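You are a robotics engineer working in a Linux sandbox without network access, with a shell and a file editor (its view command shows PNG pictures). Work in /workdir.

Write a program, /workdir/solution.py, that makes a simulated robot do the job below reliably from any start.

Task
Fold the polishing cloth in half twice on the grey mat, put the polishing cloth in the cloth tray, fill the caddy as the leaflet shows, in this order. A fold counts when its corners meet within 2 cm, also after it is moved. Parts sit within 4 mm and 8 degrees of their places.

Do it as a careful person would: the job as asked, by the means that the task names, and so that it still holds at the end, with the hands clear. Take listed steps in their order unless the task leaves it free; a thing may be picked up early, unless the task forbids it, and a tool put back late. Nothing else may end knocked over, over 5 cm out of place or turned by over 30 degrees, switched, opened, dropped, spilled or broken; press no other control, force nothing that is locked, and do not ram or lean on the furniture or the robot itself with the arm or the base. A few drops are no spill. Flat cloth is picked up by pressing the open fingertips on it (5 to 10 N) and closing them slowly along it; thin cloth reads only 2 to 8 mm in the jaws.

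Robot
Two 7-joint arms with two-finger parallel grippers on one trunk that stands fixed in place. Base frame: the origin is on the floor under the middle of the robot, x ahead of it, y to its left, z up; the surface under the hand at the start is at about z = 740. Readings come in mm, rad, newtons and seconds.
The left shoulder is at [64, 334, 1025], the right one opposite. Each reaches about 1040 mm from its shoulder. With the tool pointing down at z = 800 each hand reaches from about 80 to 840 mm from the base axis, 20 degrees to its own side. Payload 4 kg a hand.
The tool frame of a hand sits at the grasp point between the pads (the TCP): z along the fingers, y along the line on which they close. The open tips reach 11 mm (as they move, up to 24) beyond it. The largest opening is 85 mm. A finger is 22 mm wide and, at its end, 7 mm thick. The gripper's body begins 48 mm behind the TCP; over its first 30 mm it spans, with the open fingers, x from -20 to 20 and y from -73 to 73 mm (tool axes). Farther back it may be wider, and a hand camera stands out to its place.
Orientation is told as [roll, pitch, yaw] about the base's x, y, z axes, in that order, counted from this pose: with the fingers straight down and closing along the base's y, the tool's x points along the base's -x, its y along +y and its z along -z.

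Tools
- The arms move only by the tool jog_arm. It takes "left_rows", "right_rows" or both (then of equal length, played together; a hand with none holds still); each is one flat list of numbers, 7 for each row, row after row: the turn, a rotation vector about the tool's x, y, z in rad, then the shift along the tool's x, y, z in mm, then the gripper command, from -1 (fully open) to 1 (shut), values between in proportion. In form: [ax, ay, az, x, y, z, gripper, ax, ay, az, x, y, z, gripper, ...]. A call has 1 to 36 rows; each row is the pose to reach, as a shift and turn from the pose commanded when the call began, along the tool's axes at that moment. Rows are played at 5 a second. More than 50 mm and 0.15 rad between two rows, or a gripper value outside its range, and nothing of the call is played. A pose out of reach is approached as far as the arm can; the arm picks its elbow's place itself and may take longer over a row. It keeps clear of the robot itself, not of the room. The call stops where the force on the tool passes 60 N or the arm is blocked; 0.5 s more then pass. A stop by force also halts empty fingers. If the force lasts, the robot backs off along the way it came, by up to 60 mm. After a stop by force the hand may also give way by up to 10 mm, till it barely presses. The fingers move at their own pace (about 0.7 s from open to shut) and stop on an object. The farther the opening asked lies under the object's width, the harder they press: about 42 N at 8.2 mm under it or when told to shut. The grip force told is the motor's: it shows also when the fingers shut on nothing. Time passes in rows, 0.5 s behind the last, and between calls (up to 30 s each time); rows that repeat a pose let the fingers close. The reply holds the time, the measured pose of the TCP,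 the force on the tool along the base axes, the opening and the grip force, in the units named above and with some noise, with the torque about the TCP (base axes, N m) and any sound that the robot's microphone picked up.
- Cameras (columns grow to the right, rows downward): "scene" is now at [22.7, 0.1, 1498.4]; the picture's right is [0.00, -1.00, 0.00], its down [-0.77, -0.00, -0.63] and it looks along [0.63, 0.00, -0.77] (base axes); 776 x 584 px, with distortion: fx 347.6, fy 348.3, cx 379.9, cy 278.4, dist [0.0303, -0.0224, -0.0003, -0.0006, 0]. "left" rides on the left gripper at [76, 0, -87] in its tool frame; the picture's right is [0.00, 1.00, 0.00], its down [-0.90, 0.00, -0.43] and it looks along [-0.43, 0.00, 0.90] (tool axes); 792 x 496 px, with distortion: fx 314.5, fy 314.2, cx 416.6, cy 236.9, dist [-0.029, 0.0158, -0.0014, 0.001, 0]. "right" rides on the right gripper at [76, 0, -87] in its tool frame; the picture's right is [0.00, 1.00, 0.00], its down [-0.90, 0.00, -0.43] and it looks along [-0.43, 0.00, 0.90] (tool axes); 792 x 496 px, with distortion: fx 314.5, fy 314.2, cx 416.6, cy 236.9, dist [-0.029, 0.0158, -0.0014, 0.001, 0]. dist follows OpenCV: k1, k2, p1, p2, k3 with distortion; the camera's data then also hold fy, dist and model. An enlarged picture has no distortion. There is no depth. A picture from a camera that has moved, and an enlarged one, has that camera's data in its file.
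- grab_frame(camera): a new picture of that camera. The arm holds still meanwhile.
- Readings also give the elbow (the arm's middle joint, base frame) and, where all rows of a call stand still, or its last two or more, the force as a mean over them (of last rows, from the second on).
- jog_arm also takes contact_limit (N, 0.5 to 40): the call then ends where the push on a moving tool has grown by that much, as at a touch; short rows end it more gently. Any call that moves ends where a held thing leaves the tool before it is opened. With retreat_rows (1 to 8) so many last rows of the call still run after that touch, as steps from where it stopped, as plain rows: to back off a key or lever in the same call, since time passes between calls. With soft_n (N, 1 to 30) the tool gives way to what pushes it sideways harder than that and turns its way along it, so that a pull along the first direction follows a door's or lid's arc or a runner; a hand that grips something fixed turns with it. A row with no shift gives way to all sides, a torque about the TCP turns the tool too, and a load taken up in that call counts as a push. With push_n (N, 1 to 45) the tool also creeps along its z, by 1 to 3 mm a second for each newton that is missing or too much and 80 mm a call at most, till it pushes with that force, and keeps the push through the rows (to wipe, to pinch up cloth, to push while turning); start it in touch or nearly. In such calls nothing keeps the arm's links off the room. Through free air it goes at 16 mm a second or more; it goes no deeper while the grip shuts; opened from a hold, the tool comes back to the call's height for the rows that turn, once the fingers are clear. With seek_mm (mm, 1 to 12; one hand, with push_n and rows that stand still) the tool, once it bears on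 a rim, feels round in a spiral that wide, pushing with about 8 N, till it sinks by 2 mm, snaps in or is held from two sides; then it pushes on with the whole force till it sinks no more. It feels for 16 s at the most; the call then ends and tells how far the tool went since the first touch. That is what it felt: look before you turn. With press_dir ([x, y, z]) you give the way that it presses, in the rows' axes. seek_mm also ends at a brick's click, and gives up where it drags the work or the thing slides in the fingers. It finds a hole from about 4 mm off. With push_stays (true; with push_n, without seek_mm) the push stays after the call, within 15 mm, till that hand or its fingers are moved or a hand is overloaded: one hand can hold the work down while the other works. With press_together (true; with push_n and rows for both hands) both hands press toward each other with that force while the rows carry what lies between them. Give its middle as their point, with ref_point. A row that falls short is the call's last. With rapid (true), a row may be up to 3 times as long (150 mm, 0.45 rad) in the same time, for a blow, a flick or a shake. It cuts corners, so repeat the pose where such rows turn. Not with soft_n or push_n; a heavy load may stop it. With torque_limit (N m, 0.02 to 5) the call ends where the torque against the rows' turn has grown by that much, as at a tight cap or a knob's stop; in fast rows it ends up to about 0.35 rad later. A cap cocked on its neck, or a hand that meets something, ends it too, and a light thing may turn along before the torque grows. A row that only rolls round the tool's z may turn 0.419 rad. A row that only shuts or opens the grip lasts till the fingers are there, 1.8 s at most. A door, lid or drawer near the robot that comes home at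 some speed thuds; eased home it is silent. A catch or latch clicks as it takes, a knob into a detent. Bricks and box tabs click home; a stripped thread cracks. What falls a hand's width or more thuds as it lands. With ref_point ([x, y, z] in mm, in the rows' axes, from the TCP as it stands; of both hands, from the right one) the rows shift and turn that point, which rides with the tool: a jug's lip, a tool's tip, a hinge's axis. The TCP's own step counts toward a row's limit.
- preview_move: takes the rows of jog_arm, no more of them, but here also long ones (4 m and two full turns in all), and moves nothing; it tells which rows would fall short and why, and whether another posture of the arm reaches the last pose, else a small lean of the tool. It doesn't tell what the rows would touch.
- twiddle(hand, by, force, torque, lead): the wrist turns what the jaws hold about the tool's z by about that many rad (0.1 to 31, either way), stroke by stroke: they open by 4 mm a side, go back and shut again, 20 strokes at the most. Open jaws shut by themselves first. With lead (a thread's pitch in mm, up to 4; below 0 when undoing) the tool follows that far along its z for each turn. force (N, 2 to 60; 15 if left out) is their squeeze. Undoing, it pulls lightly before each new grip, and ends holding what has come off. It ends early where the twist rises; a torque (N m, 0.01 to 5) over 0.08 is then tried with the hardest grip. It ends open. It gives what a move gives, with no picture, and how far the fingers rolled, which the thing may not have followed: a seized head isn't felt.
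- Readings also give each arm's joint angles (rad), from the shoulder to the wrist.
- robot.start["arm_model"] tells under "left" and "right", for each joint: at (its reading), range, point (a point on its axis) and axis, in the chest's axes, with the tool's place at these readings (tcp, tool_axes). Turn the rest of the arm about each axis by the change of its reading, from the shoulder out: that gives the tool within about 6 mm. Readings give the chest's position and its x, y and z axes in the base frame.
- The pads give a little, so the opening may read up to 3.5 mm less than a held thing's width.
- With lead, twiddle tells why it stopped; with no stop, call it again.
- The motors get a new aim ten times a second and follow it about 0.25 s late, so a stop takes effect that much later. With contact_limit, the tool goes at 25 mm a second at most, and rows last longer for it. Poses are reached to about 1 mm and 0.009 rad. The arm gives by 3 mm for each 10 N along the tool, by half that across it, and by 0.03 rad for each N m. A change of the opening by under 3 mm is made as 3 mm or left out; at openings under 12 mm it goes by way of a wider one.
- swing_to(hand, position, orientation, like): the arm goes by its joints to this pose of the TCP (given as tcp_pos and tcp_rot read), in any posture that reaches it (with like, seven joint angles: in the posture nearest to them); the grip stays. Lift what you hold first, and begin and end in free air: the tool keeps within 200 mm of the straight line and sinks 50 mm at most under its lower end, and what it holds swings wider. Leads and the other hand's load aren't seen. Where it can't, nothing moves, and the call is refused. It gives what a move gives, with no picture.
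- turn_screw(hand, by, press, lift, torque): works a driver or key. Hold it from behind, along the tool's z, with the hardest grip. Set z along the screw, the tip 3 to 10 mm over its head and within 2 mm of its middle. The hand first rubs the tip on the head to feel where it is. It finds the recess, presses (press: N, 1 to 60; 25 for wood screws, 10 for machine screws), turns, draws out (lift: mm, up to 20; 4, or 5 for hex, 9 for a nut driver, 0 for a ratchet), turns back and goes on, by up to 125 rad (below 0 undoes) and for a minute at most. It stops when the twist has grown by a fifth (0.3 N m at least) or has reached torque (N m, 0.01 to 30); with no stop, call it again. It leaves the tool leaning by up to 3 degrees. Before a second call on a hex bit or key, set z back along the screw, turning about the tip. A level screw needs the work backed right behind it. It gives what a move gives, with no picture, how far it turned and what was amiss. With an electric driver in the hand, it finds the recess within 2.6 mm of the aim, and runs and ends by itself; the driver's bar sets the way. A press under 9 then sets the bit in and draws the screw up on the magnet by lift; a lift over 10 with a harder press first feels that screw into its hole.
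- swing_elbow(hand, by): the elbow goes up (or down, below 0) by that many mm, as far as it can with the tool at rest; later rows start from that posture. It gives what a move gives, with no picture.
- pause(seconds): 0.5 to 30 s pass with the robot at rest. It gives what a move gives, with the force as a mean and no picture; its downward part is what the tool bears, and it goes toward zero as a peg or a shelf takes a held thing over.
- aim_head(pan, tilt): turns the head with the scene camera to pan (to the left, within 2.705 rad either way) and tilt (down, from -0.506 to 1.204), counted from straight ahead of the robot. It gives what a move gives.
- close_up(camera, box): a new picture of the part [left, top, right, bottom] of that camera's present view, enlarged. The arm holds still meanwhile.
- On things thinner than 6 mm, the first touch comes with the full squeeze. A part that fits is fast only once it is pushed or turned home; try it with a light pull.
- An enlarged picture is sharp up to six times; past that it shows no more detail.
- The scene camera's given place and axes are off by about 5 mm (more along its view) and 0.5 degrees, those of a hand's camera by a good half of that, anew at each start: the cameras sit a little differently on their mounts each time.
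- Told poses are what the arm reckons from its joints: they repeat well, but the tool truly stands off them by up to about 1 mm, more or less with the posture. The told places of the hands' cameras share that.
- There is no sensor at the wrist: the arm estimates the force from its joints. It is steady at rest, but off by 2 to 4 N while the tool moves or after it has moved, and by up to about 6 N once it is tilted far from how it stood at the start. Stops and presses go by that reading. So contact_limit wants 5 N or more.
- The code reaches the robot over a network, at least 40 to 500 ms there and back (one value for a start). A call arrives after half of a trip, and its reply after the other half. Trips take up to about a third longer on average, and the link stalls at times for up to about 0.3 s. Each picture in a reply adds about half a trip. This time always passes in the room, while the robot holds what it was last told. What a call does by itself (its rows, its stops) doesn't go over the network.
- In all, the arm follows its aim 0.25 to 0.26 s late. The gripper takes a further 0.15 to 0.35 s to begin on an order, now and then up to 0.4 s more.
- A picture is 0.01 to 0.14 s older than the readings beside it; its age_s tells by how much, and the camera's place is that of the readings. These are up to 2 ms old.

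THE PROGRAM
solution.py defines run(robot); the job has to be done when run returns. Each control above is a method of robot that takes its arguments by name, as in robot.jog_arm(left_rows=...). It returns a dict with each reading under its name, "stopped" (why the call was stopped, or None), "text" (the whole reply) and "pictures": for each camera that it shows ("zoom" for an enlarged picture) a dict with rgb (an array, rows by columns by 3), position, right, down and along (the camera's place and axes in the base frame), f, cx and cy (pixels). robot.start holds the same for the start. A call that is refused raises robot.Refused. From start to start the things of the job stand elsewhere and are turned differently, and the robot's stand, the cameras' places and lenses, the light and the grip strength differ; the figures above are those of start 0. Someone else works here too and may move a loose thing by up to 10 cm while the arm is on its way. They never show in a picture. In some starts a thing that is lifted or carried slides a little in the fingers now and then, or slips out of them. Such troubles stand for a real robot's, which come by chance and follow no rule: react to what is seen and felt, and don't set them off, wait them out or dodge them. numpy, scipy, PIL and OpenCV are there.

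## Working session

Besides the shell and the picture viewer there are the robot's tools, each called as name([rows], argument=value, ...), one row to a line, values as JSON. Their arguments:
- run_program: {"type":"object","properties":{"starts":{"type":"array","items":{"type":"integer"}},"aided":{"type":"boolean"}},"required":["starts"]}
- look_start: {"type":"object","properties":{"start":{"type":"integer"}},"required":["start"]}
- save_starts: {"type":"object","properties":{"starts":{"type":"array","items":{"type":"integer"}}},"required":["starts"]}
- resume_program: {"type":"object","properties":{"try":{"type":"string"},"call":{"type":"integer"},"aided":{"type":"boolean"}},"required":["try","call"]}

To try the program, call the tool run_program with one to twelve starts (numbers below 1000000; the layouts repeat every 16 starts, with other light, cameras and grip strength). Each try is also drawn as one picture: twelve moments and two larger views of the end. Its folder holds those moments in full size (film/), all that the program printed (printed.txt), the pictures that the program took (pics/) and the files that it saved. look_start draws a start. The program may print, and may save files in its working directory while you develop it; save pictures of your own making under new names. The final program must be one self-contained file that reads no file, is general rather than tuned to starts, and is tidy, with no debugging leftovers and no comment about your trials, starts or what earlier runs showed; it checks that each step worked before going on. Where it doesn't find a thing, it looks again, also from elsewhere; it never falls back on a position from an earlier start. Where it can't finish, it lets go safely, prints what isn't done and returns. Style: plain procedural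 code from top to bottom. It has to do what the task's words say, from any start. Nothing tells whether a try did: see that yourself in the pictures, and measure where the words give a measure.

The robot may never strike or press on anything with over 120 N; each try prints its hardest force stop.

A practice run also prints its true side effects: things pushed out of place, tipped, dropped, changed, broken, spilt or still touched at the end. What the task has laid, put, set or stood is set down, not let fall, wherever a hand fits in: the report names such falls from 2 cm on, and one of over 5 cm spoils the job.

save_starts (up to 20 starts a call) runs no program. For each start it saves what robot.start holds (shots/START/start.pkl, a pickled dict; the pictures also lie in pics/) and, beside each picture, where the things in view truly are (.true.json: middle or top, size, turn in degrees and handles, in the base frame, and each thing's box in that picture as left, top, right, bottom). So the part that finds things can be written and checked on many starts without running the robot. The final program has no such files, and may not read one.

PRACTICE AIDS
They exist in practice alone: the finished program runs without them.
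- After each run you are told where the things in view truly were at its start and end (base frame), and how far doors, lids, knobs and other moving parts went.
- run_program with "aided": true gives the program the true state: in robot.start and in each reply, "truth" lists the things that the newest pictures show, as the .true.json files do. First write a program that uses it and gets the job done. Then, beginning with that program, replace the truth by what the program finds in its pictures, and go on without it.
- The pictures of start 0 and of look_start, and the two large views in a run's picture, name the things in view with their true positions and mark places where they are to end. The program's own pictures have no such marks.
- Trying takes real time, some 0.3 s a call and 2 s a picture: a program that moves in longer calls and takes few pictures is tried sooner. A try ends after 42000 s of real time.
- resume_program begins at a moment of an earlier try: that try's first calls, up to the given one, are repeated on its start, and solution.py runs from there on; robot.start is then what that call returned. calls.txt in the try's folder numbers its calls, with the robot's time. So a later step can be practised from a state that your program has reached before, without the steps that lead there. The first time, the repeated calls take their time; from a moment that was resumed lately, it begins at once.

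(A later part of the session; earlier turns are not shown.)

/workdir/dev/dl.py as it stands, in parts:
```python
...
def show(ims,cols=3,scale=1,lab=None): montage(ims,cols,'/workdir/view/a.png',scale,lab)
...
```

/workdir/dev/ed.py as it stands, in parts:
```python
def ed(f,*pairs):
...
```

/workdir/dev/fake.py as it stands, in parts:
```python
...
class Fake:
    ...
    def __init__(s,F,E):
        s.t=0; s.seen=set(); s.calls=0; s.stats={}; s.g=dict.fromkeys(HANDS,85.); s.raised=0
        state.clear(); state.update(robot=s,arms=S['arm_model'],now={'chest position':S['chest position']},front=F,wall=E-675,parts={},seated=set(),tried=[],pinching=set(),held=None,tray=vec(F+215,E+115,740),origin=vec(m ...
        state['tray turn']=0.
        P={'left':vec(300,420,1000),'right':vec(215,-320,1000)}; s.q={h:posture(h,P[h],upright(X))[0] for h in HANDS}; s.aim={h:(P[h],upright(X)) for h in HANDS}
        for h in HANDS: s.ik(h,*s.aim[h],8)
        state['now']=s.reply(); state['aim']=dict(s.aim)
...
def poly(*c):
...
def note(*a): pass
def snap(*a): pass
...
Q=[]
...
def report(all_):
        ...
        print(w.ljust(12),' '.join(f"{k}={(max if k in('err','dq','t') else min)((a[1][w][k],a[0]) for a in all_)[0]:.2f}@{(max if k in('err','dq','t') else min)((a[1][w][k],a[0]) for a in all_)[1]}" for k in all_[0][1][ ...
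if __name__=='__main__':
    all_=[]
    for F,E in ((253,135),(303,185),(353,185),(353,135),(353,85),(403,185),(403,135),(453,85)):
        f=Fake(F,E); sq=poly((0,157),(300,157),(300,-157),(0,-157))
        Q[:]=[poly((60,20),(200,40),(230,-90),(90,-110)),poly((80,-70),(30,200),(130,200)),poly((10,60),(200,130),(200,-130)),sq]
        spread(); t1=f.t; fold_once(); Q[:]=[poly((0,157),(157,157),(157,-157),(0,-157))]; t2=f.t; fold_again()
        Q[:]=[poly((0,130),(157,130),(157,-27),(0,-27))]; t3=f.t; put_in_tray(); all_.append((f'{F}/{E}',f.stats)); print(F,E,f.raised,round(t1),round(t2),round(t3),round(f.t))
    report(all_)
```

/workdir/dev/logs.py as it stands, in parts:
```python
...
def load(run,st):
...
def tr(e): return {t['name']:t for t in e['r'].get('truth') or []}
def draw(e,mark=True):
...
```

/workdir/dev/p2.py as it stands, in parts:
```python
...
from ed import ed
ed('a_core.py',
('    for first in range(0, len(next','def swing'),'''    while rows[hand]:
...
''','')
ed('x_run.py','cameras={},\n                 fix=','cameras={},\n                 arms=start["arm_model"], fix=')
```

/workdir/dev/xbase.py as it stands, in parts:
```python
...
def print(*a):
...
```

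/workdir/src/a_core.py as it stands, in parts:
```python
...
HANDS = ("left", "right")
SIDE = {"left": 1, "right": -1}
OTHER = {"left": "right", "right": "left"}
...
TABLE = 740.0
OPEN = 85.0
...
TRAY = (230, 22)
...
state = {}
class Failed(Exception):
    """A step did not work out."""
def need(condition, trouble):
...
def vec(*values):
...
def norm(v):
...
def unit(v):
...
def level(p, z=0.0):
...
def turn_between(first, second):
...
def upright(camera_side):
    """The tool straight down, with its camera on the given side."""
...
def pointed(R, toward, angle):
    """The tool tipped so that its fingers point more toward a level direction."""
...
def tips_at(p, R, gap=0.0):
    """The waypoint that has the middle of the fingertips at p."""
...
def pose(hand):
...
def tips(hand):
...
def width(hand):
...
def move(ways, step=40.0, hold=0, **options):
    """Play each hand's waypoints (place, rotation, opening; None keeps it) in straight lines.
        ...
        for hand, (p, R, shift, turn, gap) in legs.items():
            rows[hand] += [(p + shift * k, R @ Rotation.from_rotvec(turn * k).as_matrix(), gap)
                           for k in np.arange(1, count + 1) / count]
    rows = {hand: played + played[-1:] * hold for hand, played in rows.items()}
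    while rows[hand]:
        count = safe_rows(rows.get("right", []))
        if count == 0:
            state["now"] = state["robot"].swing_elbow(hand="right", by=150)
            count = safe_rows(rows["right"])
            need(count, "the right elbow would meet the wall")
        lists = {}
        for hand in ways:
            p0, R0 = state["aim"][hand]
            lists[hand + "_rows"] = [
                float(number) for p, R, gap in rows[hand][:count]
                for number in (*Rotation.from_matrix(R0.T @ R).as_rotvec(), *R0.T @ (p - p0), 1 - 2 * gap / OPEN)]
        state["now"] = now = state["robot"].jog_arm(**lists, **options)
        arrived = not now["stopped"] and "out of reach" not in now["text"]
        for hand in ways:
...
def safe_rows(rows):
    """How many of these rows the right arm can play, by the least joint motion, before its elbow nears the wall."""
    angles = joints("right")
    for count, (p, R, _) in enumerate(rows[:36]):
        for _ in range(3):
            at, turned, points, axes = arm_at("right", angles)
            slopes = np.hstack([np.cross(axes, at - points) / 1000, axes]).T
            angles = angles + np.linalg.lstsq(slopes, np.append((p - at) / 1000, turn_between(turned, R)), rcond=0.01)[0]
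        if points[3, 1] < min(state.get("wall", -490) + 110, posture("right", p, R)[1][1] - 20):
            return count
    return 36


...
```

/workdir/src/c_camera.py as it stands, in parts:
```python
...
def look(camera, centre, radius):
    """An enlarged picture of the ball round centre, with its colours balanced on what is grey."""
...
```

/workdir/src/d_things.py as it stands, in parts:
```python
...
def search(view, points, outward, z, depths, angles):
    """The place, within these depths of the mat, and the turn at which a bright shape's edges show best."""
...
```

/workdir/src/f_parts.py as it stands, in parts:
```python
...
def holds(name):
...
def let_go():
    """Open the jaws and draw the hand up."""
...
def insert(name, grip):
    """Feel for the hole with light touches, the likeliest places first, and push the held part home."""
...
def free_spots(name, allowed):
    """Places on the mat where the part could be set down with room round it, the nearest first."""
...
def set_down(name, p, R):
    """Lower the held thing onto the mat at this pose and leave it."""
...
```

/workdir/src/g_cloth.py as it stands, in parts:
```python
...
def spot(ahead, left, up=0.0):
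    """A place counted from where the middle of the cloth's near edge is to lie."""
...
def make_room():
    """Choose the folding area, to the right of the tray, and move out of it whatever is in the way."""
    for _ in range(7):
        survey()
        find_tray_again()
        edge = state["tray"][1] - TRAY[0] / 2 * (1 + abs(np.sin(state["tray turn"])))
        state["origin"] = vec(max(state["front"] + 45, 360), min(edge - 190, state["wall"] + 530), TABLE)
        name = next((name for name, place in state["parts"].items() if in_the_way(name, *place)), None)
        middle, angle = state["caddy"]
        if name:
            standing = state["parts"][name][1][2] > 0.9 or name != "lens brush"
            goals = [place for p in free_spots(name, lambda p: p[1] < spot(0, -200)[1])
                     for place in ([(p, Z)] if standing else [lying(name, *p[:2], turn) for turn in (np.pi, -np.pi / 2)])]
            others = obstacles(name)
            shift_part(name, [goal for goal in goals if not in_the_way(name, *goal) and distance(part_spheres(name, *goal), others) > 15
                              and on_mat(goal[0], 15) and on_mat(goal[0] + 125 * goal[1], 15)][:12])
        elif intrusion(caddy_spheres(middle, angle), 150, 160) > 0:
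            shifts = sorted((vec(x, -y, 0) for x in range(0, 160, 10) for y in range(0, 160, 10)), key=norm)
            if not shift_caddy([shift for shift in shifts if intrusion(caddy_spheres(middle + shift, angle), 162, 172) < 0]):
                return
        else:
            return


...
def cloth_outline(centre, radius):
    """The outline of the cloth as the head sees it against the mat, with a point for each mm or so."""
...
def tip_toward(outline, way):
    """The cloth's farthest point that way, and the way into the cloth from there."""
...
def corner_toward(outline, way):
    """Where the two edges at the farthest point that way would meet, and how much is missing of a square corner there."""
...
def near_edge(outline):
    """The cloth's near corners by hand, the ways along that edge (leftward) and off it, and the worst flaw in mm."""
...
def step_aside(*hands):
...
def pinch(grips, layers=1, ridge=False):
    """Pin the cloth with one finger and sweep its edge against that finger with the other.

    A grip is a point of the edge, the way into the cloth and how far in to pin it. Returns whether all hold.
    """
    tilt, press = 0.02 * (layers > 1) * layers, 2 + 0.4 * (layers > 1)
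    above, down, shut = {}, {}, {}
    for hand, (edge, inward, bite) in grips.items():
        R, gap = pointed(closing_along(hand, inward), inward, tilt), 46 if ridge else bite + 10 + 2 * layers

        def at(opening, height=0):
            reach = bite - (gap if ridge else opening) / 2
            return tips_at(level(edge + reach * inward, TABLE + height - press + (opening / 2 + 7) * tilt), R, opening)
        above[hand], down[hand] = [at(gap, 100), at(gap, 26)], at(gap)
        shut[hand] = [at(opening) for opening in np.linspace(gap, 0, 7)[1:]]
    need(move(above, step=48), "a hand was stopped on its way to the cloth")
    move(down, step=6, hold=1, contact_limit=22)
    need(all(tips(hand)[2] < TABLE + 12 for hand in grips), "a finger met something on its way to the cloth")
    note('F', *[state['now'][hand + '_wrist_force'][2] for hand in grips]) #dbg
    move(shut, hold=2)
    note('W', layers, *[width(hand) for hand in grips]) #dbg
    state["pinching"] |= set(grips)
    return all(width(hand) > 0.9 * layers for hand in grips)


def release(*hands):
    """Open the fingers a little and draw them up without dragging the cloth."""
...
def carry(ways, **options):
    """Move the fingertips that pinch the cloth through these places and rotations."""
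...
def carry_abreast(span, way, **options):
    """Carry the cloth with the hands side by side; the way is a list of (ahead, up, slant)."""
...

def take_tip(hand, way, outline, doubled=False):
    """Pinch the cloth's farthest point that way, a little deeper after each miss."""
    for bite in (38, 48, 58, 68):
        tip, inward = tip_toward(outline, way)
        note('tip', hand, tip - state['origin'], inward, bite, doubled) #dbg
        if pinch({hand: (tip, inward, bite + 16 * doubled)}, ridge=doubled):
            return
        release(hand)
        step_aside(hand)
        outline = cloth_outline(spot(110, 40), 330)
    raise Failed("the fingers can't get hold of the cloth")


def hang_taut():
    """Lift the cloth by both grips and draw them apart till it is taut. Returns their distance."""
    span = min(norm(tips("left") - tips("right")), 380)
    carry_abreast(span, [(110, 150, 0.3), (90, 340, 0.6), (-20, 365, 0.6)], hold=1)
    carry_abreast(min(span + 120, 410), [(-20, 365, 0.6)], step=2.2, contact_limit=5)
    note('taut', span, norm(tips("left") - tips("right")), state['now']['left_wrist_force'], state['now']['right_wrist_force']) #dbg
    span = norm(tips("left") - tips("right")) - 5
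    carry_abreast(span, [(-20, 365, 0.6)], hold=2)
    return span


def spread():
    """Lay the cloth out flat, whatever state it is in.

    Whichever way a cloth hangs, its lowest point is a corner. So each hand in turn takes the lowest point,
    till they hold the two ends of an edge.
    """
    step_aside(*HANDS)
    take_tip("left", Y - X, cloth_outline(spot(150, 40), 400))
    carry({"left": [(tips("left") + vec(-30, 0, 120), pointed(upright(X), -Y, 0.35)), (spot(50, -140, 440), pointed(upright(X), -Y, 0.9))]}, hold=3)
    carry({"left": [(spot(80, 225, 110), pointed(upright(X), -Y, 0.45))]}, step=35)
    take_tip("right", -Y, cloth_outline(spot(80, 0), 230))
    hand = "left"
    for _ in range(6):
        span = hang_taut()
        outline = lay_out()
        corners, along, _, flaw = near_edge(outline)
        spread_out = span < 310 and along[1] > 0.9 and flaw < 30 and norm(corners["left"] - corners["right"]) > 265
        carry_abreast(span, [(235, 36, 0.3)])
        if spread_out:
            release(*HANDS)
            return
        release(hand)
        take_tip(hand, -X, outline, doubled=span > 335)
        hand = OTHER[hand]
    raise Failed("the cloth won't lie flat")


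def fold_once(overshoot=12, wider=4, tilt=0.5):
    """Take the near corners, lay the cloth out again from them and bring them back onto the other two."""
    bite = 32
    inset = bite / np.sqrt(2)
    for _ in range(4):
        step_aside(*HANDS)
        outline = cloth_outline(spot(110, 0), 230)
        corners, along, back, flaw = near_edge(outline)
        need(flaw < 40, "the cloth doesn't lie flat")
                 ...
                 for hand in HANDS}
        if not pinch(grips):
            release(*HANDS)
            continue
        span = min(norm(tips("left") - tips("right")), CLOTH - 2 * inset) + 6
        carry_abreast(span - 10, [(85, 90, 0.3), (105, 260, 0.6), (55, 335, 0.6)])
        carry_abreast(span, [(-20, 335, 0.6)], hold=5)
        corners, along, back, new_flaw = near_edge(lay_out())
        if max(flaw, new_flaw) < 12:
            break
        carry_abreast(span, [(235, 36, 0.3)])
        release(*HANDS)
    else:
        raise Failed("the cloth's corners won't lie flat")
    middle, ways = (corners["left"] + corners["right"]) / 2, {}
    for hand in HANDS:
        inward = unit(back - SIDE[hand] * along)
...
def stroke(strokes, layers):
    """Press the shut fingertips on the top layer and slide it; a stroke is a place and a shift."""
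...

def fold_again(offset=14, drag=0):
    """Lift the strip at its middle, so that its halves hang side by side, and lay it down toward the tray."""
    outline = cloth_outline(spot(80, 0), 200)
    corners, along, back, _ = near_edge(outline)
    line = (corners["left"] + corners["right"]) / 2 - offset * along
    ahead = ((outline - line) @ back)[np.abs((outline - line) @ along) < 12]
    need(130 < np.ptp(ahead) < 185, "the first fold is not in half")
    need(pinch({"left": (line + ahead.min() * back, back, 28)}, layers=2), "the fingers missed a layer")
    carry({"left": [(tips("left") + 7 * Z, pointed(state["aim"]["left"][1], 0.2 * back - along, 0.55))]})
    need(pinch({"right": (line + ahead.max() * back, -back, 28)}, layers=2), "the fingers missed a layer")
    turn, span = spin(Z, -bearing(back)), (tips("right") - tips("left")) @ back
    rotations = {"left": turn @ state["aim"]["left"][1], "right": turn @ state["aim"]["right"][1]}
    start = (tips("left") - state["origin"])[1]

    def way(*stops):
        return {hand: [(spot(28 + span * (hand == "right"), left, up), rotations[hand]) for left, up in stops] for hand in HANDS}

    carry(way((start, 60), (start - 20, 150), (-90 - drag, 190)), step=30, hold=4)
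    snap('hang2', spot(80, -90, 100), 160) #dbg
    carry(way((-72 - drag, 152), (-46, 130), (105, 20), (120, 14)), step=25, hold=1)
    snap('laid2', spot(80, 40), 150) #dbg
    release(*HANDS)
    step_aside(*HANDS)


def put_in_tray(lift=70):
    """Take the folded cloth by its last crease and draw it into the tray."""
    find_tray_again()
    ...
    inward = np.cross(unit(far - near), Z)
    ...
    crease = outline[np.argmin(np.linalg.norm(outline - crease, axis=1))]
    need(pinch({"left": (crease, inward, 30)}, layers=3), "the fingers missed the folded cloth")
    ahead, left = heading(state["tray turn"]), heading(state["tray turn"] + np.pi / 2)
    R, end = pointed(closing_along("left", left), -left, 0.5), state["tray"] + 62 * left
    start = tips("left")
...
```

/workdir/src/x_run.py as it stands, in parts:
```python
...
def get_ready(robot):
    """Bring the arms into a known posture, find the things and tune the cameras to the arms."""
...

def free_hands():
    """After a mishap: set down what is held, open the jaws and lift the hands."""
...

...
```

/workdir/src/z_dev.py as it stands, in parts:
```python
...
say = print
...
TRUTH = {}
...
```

```bash
cd /workdir; ls runs/007_start5 runs/015_start46; python3 - <<'E'
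exec(open('/workdir/dev/dl.py').read())
L=load(7,5)
P=[e for e in L if 'pic' in e]
for e in (P[-1],P[-4],P[0]):
    print(e['n'],tr(e).get('polishing cloth'))
E
cat dev/dl.py; cat dev/build.sh; cat dev/ed.py
```

```text
runs/007_start5:
calls.txt
film
film.png
log.pkl
out.txt
pics
printed.txt
solution.py

runs/015_start46:
calls.txt
film
film.png
log.pkl
out.txt
pics
printed.txt
solution.py
54 {'name': 'polishing cloth', 'centre': [664.0, 314.0, 763.0], 'corners': [[729.0, 300.0, 755.0], [695.0, 409.0, 789.0], [571.0, 329.0, 759.0], [663.0, 210.0, 745.0]], 'top_z': 797.0, 'own_corners': [[705.0, 243.0, 761.0], [657.0, 239.0, 745.0], [642.0, 274.0, 745.0], [657.0, 213.0, 759.0]], 'lies_open': 0.21}
42 {'name': 'polishing cloth', 'centre': [488.0, -102.0, 746.0], 'corners': [[568.0, -174.0, 741.0], [561.0, -18.0, 747.0], [396.0, -32.0, 747.0], [416.0, -147.0, 744.0]], 'top_z': 766.0, 'own_corners': [[455.0, -159.0, 743.0], [451.0, -155.0, 750.0], [440.0, -165.0, 742.0], [446.0, -148.0, 750.0]], 'lies_open': 0.26}
7 {'name': 'polishing cloth', 'centre': [413.0, 0.0, 930.0], 'corners': [[413.0, -146.0, 1065.0], [417.0, 150.0, 1025.0], [404.0, 146.0, 773.0], [385.0, -138.0, 985.0]], 'top_z': 1088.0, 'own_corners': [[404.0, 146.0, 773.0], [379.0, -125.0, 784.0], [402.0, -139.0, 1057.0], [413.0, 134.0, 1069.0]], 'lies_open': 0.12}
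import sys,importlib; sys.path.insert(0,'/workdir'); sys.path.insert(0,'/workdir/dev')
import glob
exec(''.join(open(f).read() for f in sorted(glob.glob('/workdir/src/[a-y]_*.py'))),globals())
from logs import load,starts,pic,tr
from montage import montage
from truth import truth
def note(*a): print(*[np.round(x,2) if isinstance(x,(float,np.ndarray)) else x for x in a])
def V(e): return view_of(pic(e))
def bgr(v): return np.ascontiguousarray(v['rgb'][...,::-1])
def show(ims,cols=3,scale=1,lab=None): montage(ims,cols,'/workdir/view/a.png',scale,lab)
def VV(e):
    v=V(e); f=e.get('fix',{}).get(e['kw']['camera'])
    return develop(corrected(v,f) if f is not None else v)
def pics(run,st,rx):
    import re
    return [e for e in load(run,st) if 'pic' in e and re.search(rx,e['who']+' '+e['kw']['camera'])]
def over(v,name,foot,axis,im=None,col=(255,0,255)):
    im=bgr(v).copy() if im is None else im
    for sh,pr in PARTS[name]['shape']:
        cv2.polylines(im,[cv2.convexHull((project(v,foot+rings(pr)@axes_along(axis).T)*16).astype(np.int32))],True,col,1,cv2.LINE_AA,4)
    return im
def world(st):
    T=truth(st%16); m=vec(*T['grey mat']['top']); state.update(front=m[0]-345,wall=m[1]-458,seated=set(),tried=[],parts={})
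    state['leaflet']=vec(m[0]+120,m[1]+35,740),vec(m[0]+120,m[1]-365,740); state['cameras']={'scene':{'place':vec(23,0,1498)}}
    return T
#!/bin/bash
# dev/build.sh [experiment files]  -> solution.py with the spy;   dev/build.sh final -> clean solution.py
cd /workdir
if [ "$1" = final ]; then cat src/[a-y]_*.py | grep -v '#dbg$' > solution.py; else cat src/[a-y]_*.py "$@" src/z_dev.py > solution.py; fi
python3 -m py_compile solution.py && date
def ed(f,*pairs):
    p='/workdir/src/'+f; s=open(p).read()
    for a,b in zip(pairs[::2],pairs[1::2]):
        if isinstance(a,tuple):
            i=s.index(a[0]); j=s.index(a[1],i) if a[1] else len(s); s=s[:i]+b+s[j:]
        else:
            assert a in s, (f,a); s=s.replace(a,b)
    open(p,'w').write(s)
```

```bash
cd /workdir; python3 - <<'E'
exec(open('/workdir/dev/dl.py').read())
for st in (5,85,101):
    print(st,[(e['n'],e['kw'].get('camera')) for e in load(7,st) if 'pic' in e])
E
```

```text
5 [(7, 'scene'), (12, 'scene'), (15, 'left'), (16, 'right'), (18, 'scene'), (20, 'scene'), (25, 'scene'), (28, 'right'), (32, 'left'), (34, 'scene'), (39, 'scene'), (42, 'right'), (46, 'left'), (48, 'scene'), (54, 'scene')]
85 [(7, 'scene'), (12, 'scene'), (15, 'left'), (16, 'right'), (18, 'scene'), (20, 'scene'), (25, 'scene'), (28, 'right'), (32, 'left'), (34, 'scene'), (39, 'scene'), (42, 'right'), (46, 'left'), (48, 'scene'), (54, 'scene')]
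101 [(7, 'scene'), (12, 'scene'), (15, 'left'), (16, 'right'), (18, 'scene'), (20, 'scene'), (25, 'scene'), (28, 'right'), (32, 'left'), (34, 'scene'), (39, 'scene'), (42, 'right'), (46, 'left'), (48, 'scene'), (54, 'scene')]
```

```bash
cd /workdir; python3 - <<'E'
exec(open('/workdir/dev/dl.py').read())
from logs import draw
ims=[];lab=[]
for st in (5,85,101):
    for e in load(7,st):
        if e['n'] in (25,34,39,48,54): 
            im=draw(e); h,w=im.shape[:2]; ims.append(im[40:h-40,110:w-110]); lab.append(f"{st} #{e['n']}")
show(ims,5,0.62,lab)
E
```

```text
(no output)
```

View /workdir/view/a.png

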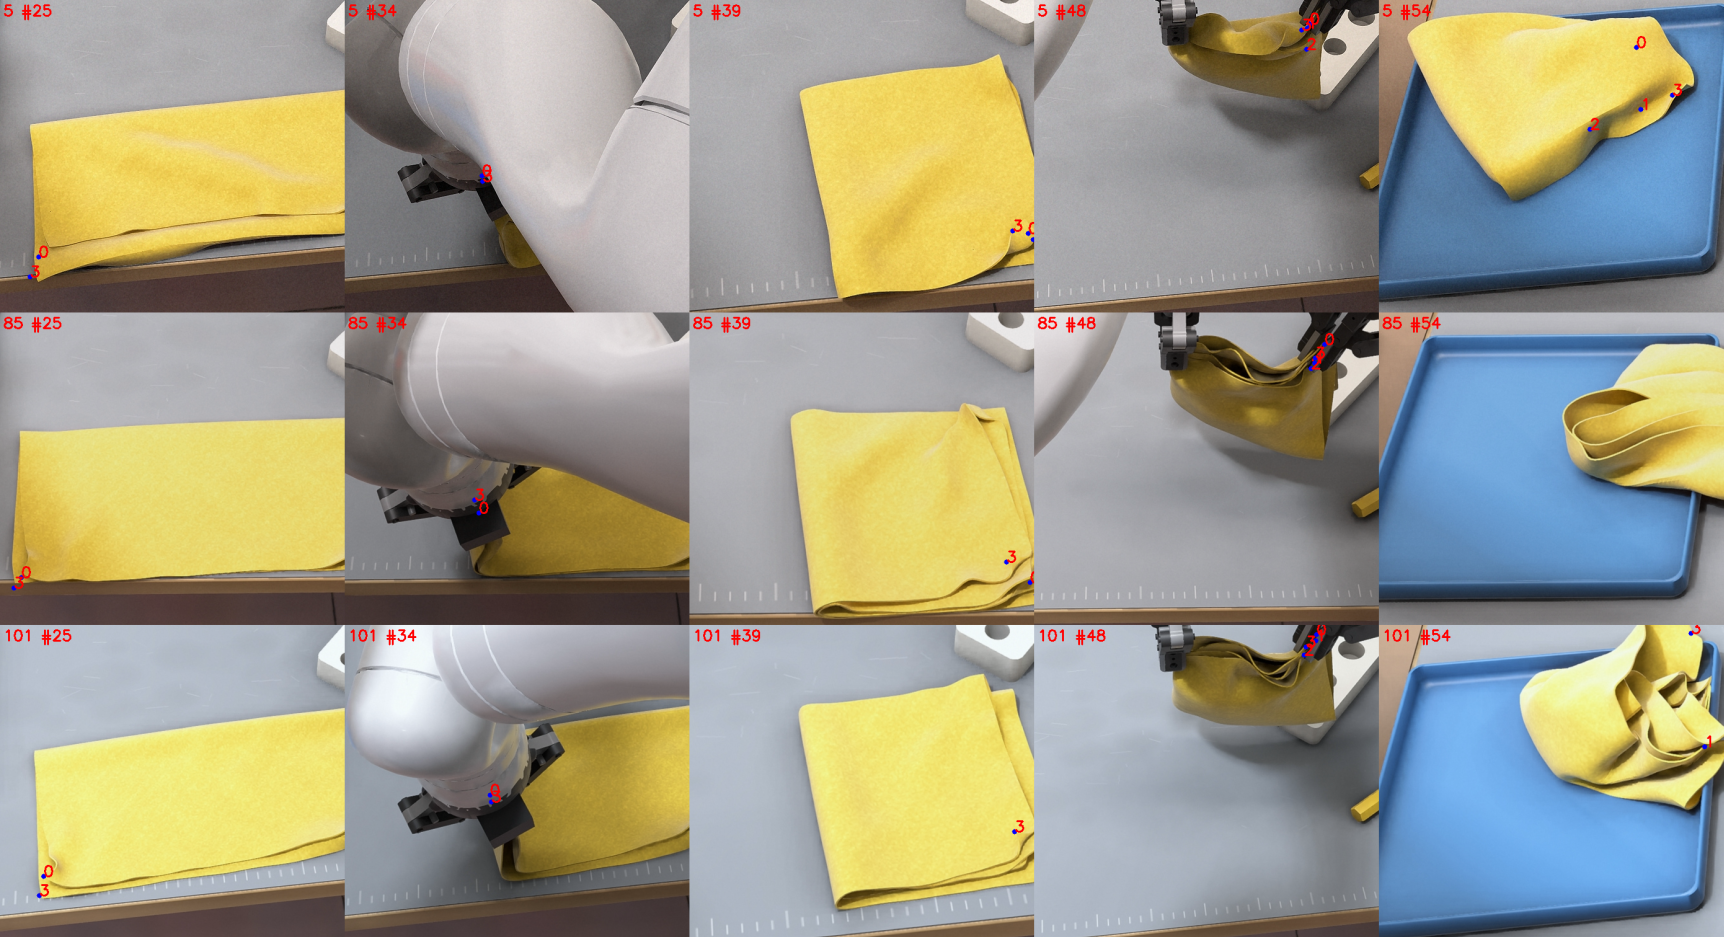

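```bash
cd /workdir; python3 - <<'E'
import sys; sys.path.insert(0,'dev')
from ed import ed
ed('a_core.py','''            count = safe_rows(rows["right"])
            need(count, "the right elbow would meet the wall")
''','''            count = max(safe_rows(rows["right"]), 3)
''','state.get("wall", -490) + 110','state.get("wall", -490) + 92')
ed('g_cloth.py','max(state["front"] + 45, 360)','max(state["front"] + 55, 370)',
('def take_tip(','def hang_taut('),'''def take_heap():
    """Pinch the cloth as it lies with the left hand, at a hollow of its outline, where no corner is likely to be."""
    for bite in (45, 55, 50, 65):
        step_aside(*HANDS)
        outline = cloth_outline(spot(150, 40), 400)
        middle = outline.mean(axis=0)
        reach = np.linalg.norm(middle - outline, axis=1)
        inward = (middle - outline) / reach[:, None]
        rim = np.min([np.abs(np.abs(outline + k * inward - state["tray"]).max(axis=1) - TRAY[0] / 2) for k in (-15, bite / 2, bite)], axis=0)
        best = np.argmin(reach + 300 * np.maximum(inward @ unit(Y - X) + 0.3, 0) + 300 * (rim < 28))
        note('heap', outline[best] - state['origin'], inward[best], bite) #dbg
        if pinch({"left": (outline[best], inward[best], bite)}):
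            return
        release("left")
    raise Failed("the fingers can't get hold of the cloth")


def take_tip(hand, way, outline, deep=True):
    """Pinch up a ridge some way in from the cloth's farthest point that way, so that the corner there stays unbent."""
    for bite in (78, 90, 68, 100) if deep else (32, 40, 48, 56):
        tip, inward = tip_toward(outline, way)
        note('tip', hand, tip - state['origin'], inward, bite) #dbg
        if pinch({hand: (tip, inward, bite)}, ridge=deep):
            return
        release(hand)
        step_aside(hand)
        outline = cloth_outline(spot(110, 40), 330)
    raise Failed("the fingers can't get hold of the cloth")


''',
('    step_aside(*HANDS)\n    take_tip("left"','    carry({"left": [(tips("left") + vec(-30'),'    take_heap()\n',
'def spread():','def spread(deep=True):',
('        carry_abreast(span, [(235, 36, 0.3)])\n        if spread_out:','    raise Failed("the cloth won\'t lie flat")'),'''        if spread_out:
            carry_abreast(span, [(235, 36, 0.3)])
            release(*HANDS)
            return
        ahead, left, _ = tip_toward(outline, -X)[0] - state["origin"]
        if -SIDE[hand] * left > min(120, 150 - 1.2 * ahead):
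            hand = OTHER[hand]
        carry_abreast(span, [(240, 48, 0.6)])
        release(hand)
        take_tip(hand, -X, outline, deep or span > 300)
        hand = OTHER[hand]
''',
'def fold_once(overshoot=12, wider=4, tilt=0.5):','def fold_once(overshoot=4, wider=6, tilt=0.25):',
'if max(flaw, new_flaw) < 12:','if max(flaw, new_flaw) < 14:',
'def fold_again(offset=14, drag=0):','def fold_again(offset=14, drag=0, bite=45):',
'(line + ahead.min() * back, back, 28)','(line + ahead.min() * back, back, bite)',
'(line + ahead.max() * back, -back, 28)','(line + ahead.max() * back, -back, bite)',
'spot(28 + span * (hand == "right"), left, up)','spot(bite + span * (hand == "right"), left, up)',
'def put_in_tray(lift=70):','def put_in_tray(lift=70, bite=45):',
'(crease, inward, 30)','(crease, inward, bite)',
'state["tray"] + 62 * left','state["tray"] + (95 - bite) * left',
'2 + 0.4 * (layers > 1)','2 + 0.8 * (layers > 1)',
)
ed('x_run.py',('def free_hands():',None),'''def succeeds(step, *arguments, **options):
    """Whether a step runs through without a mishap."""
    try:
        step(*arguments, **options)
    except (Failed, state["robot"].Refused) as trouble:
        note('FAILED', step.__name__, *arguments[:1] * (step is not move), trouble) #dbg
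        state["trouble"] = str(trouble)
        return False
    return True


def put_back():
    """Stand the held part on a free place of the mat."""
    name, foot, _ = state["held"]
    p, R = pose("right")
    move({"right": (p + 30 * Z,)}, step=15)
    set_down(name, free_spots(name, lambda place: True)[0] - R @ foot, R)


def free_hands():
    """After a mishap: set down what is held, open the jaws and lift the hands."""
    for hand in HANDS:
        state["aim"][hand] = pose(hand)
    if state["held"] and holds(state["held"][0]) and not succeeds(put_back) and state["held"]:
        move({"right": (level(pose("right")[0], TABLE),)}, step=10, contact_limit=6)
        state["aim"]["right"] = pose("right")
        let_go()
    state["held"] = None
    if state["pinching"]:
        places = {hand: tips(hand) - state["origin"] for hand in state["pinching"]}
        ways = {hand: tips_at(spot(max(ahead, min(up, 200)), left, min(up, 35)), state["aim"][hand][1])
                for hand, (ahead, left, up) in places.items()}
        succeeds(move, ways, step=20, contact_limit=10)
        release(*places)
    for hand in HANDS:
        p, R = state["aim"][hand]
        if p[2] < 860:
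            move({hand: [(p + 2 * Z, None, min(width(hand) + 15, OPEN)), (p + 2 * Z,), (p + 90 * Z,)]}, step=20)


def attempt(step, *arguments, tries=4):
    """Do a step, starting it afresh after a mishap."""
    for _ in range(tries):
        if succeeds(step, *arguments):
            return
        succeeds(free_hands)
    raise Failed(state["trouble"])
''')
E
cat > dev/h2.py <<'E'


def corner_shots(tag, near=True):
    k = true_corners()
    look('scene', level(k.mean(0), 745), 60 + np.ptp(k[:, 1]) / 2)
    for h in HANDS if near else ():
        c = k[np.argmax(k @ (SIDE[h] * Y - X))]
        if norm(level(pose(h)[0] - c)) < 330: look(h, c + 20 * X, 55)
    k = true_corners(); note('K', tag, k - state['origin'], TRUTH['polishing cloth']['top_z'] - 740, round(cdist(k, k).max()))
    return k
def pairs(k):
    out = {}
    for h in HANDS:
        a, b = np.argsort(-SIDE[h] * k[:, 1])[:2]
        out[h] = (k[a], k[b]) if a in state['tops'] else (k[b], k[a])
    return out
def s_fold(bite=38, tilt=0.25):
    outline = cloth_outline(spot(80, 0), 200)
    corners, along, back, _ = near_edge(outline)
    snapped = lambda c: outline[np.argmin(np.linalg.norm(outline - c, axis=1))]
    near, far = snapped(corners['right']), snapped(corner_toward(outline, X - Y)[0])
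    need(pinch({'left': (near, unit(back + along), bite)}, layers=2), 'missed a layer')
    Rn0 = state['aim']['left'][1]; Rn = pointed(upright(X), X, 0.55)
    carry({'left': [(tips('left') + 9 * Z, pointed(Rn0, X, 0.55))]})
    need(pinch({'right': (far, unit(along - back), bite)}, layers=2), 'missed a layer')
    Rf0 = state['aim']['right'][1]; Rf = upright(X)
    span = (tips('right') - tips('left')) @ back; inset = bite / 2 ** .5; y0 = (tips('left') - state['origin'])[1]
    R = {'left': Rn, 'right': Rf}
    def way(*stops): return {h: [(spot(inset + span * (h == 'right'), left, up), R[h]) for left, up in stops] for h in HANDS}
    carry(way((y0 + 50, 90), (-10, 250), (-60, 325), (-135, 325)), step=30, hold=4)
    snap('hang2', spot(80, -130, 170), 220)
    carry(way((-125, 292), (-40, 215), (95, 85), (115, 65)), step=30)
    snap('laid2', spot(80, -20), 200)
    k = true_corners(); free = k[np.argsort(k[:, 1])[:2]]; goal = level(free.mean(0), TABLE) - state['origin']
    Re = {'left': pointed(Rn0, X, 0.5), 'right': Rf0}
    carry({h: [(spot(inset + s * goal[0] + span * (h == 'right'), goal[1] + left, up), Rotation.from_rotvec(turn_between(R[h], Re[h]) * s).as_matrix() @ R[h])
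               for left, up, s in ((230, 85, 0), (190, 105, .1), (140, 110, .3), (75, 80, .6), (inset + 6, 38, .9), (inset - 8, 15, 1))] for h in HANDS}, step=30, hold=1)
    release(*HANDS); step_aside(*HANDS)
def first(v):
    make_room(); note('origin', state['origin'], state['front'])
    spread(deep=v % 2 == 0); corners = fold_once(4, 6, (0, .25)[v // 2 % 2])
    state['tops'] = list(np.argsort(-TOPS[0][:, 2] - TOPS[0][:, 0])[:2])
    state['near'] = corners
TOPS = [None]
_lay_out = lay_out
def lay_out():
    o = _lay_out(); TOPS[0] = true_corners(); return o
def mend(v):
    k = corner_shots('fold1'); P = pairs(k); corners = state['near']
    along = unit(corners['left'] - corners['right']); back = np.cross(along, Z); d = {h: unit(back - SIDE[h] * along) for h in HANDS}
    note('E1', *[P[h][0] - P[h][1] for h in HANDS])
    if max(norm(a - b) for a, b in P.values()) > 45: raise Failed('bad fold 1')
    stroke({h: (level(P[h][0], TABLE) + 17 * d[h], -3 * d[h]) for h in HANDS}, 2); step_aside(*HANDS)
    k = corner_shots('patted'); P = pairs(k); note('E1', *[P[h][0] - P[h][1] for h in HANDS])
    S = {h: (level(P[h][0], TABLE) + 26 * d[h], level(P[h][1] - P[h][0]) * 1.1) for h in HANDS if norm(level(P[h][1] - P[h][0])) > 6}
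    if S:
        stroke(S, 2); step_aside(*HANDS); k = corner_shots('stroked'); P = pairs(k); note('E1', *[P[h][0] - P[h][1] for h in HANDS])
def second(v):
    if v % 3 == 2: s_fold()
    else: fold_again(10, 30, (45, 56)[v % 3])
    k = corner_shots('fold2')
    need(cdist(k, k).max() < 70, 'bad fold 2')
def third(v):
    put_in_tray((70, 70, 70, 200)[v // 3], (45, 58)[v % 2]); corner_shots('tray')
ORDER = [5, 21, 37, 53]
def experiment(robot):
    st = int(re.search(r'start(\d+)', os.getcwd()).group(1)); v = st // 16 - 20
    get_ready(robot)
    try:
        attempt(first, v, tries=2); attempt(mend, v, tries=1); attempt(second, v, tries=1); attempt(third, v, tries=1)
    except Failed as e: say('gave up cloth', e)
E
python3 - <<'E'
s=open('/workdir/dev/fake.py').read()
s=s.replace("max(F+45,360)","max(F+55,370)")
i=s.index("if __name__")
s=s[:i]+'''if __name__=='__main__':
    exec(open('/workdir/dev/h2.py').read().split('def first')[0])
    true_corners=lambda:np.array([spot(0,-150),spot(0,-150),spot(0,100),spot(0,100)])
    all_=[]
    for F,E in ((253,135),(303,185),(353,185),(353,135),(353,85),(403,185),(403,135),(453,85)):
        f=Fake(F,E); sq=poly((0,157),(300,157),(300,-157),(0,-157)); strip=poly((0,157),(157,157),(157,-157),(0,-157))
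        Q[:]=[poly((60,20),(200,40),(230,-90),(90,-110)),poly((80,-70),(30,200),(130,200)),poly((10,-100),(200,130),(200,-130)),poly((60,70),(200,130),(200,-130)),sq]
        spread(); t1=f.t; fold_once(); Q[:]=[strip]; t2=f.t; s_fold(); fold_again(10,30,56)
        Q[:]=[poly((0,130),(157,130),(157,-27),(0,-27))]; t3=f.t; put_in_tray(); all_.append((f'{F}/{E}',f.stats)); print(F,E,f.raised,round(t1),round(t2),round(t3),round(f.t))
    report(all_)
'''
open('/workdir/dev/fake.py','w').write(s)
E
python3 dev/fake.py 2>&1 | cut -c1-220 | tail -50
```

```text
253 135 0 94 124 192 208
303 185 0 94 124 192 208
353 185 0 94 124 192 209
353 135 0 94 124 192 209
353 85 0 94 124 192 209
403 185 0 94 124 192 209
403 135 0 94 124 192 209
   BAD pinch left [138.  14. 117.] z [ 0.  0. -1.] x [0.99 0.14 0.  ] q [ 0.62  1.34 -0.13  0.08  0.13  1.72 -0.77] room -0.1 e 1
   BAD pinch left [141.  -4.  22.] z [ 0.  0. -1.] x [0.99 0.14 0.  ] q [ 0.64  1.48  0.01  0.06 -0.01  1.6  -0.78] room -0.1 e 1
   BAD pinch left [140.  30. 129.] z [-0.2  -0.29 -0.94] x [ 0.98 -0.07 -0.19] q [ 0.45  1.37 -0.    0.05 -0.36  1.77 -0.47] room -0.1 e 1
   BAD lay_out left [261.  90.  75.] z [ 0.06 -0.3  -0.95] x [ 0.02  0.96 -0.29] q [ 0.36  1.42  0.4   0.08 -0.66  1.49 -1.9 ] room -0.1 e 6
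   BAD pinch left [   8. -149.  119.] z [ 0.03  0.03 -1.  ] x [ 0.71 -0.71 -0.  ] q [ 0.9   1.31 -0.35  0.17  0.37  1.67 -0.17] room -0.1 e 25
   BAD pinch left [   8. -149.   40.] z [ 0.03  0.03 -1.  ] x [ 0.71 -0.71 -0.  ] q [ 0.92  1.48  0.    0.02  0.04  1.65 -0.13] room -0.1 e 9
   BAD pinch left [  11. -146.   20.] z [ 0.03  0.03 -1.  ] x [ 0.71 -0.71 -0.  ] q [ 0.92  1.48  0.    0.08  0.04  1.59 -0.13] room -0.1 e 8
453 85 0 95 124 192 209
step_aside   wall=96.35@303/185 lim=0.26@253/135 j4=0.39@453/85 j6=0.15@253/135 err=0.00@453/85 sep=-2.19@303/185 dq=0.23@253/135 t=10.20@453/85
pinch        wall=105.25@303/185 lim=0.22@453/85 j4=0.17@453/85 j6=-0.15@303/185 err=25.27@453/85 sep=-3.82@303/185 dq=0.35@453/85 t=49.60@453/85
spread       wall=105.25@303/185 lim=0.48@253/135 j4=0.40@453/85 j6=0.62@253/135 err=0.89@453/85 sep=110.44@403/135 dq=0.37@453/85 t=7.40@453/85
hang_taut    wall=81.57@303/185 lim=0.50@453/85 j4=0.30@453/85 j6=0.61@253/135 err=0.00@453/85 sep=37.33@453/85 dq=0.17@303/185 t=18.20@453/85
lay_out      wall=84.89@303/185 lim=0.44@253/135 j4=0.17@453/85 j6=0.74@253/135 err=5.67@453/85 sep=147.61@303/185 dq=0.40@453/85 t=13.40@453/85
release      wall=105.25@303/185 lim=0.26@253/135 j4=0.39@453/85 j6=-0.11@253/135 err=0.00@453/85 sep=-8.51@303/185 dq=0.06@253/135 t=9.80@453/85
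fold_once    wall=92.40@303/185 lim=0.25@253/135 j4=0.47@453/85 j6=0.24@303/185 err=0.00@453/85 sep=194.97@303/185 dq=0.18@253/135 t=7.00@453/85
s_fold       wall=125.50@403/135 lim=0.10@303/185 j4=0.40@453/85 j6=-0.14@303/185 err=0.03@453/85 sep=-60.58@453/85 dq=0.37@453/85 t=10.80@453/85
fold_again   wall=125.50@353/135 lim=0.27@303/185 j4=0.79@403/185 j6=-0.15@303/185 err=0.00@353/85 sep=2.70@303/185 dq=0.38@353/135 t=6.80@453/85
put_in_tray  wall=125.50@353/135 lim=0.46@253/135 j4=1.14@453/85 j6=0.38@253/135 err=0.00@353/85 sep=323.40@303/185 dq=0.15@353/185 t=4.80@453/85
```

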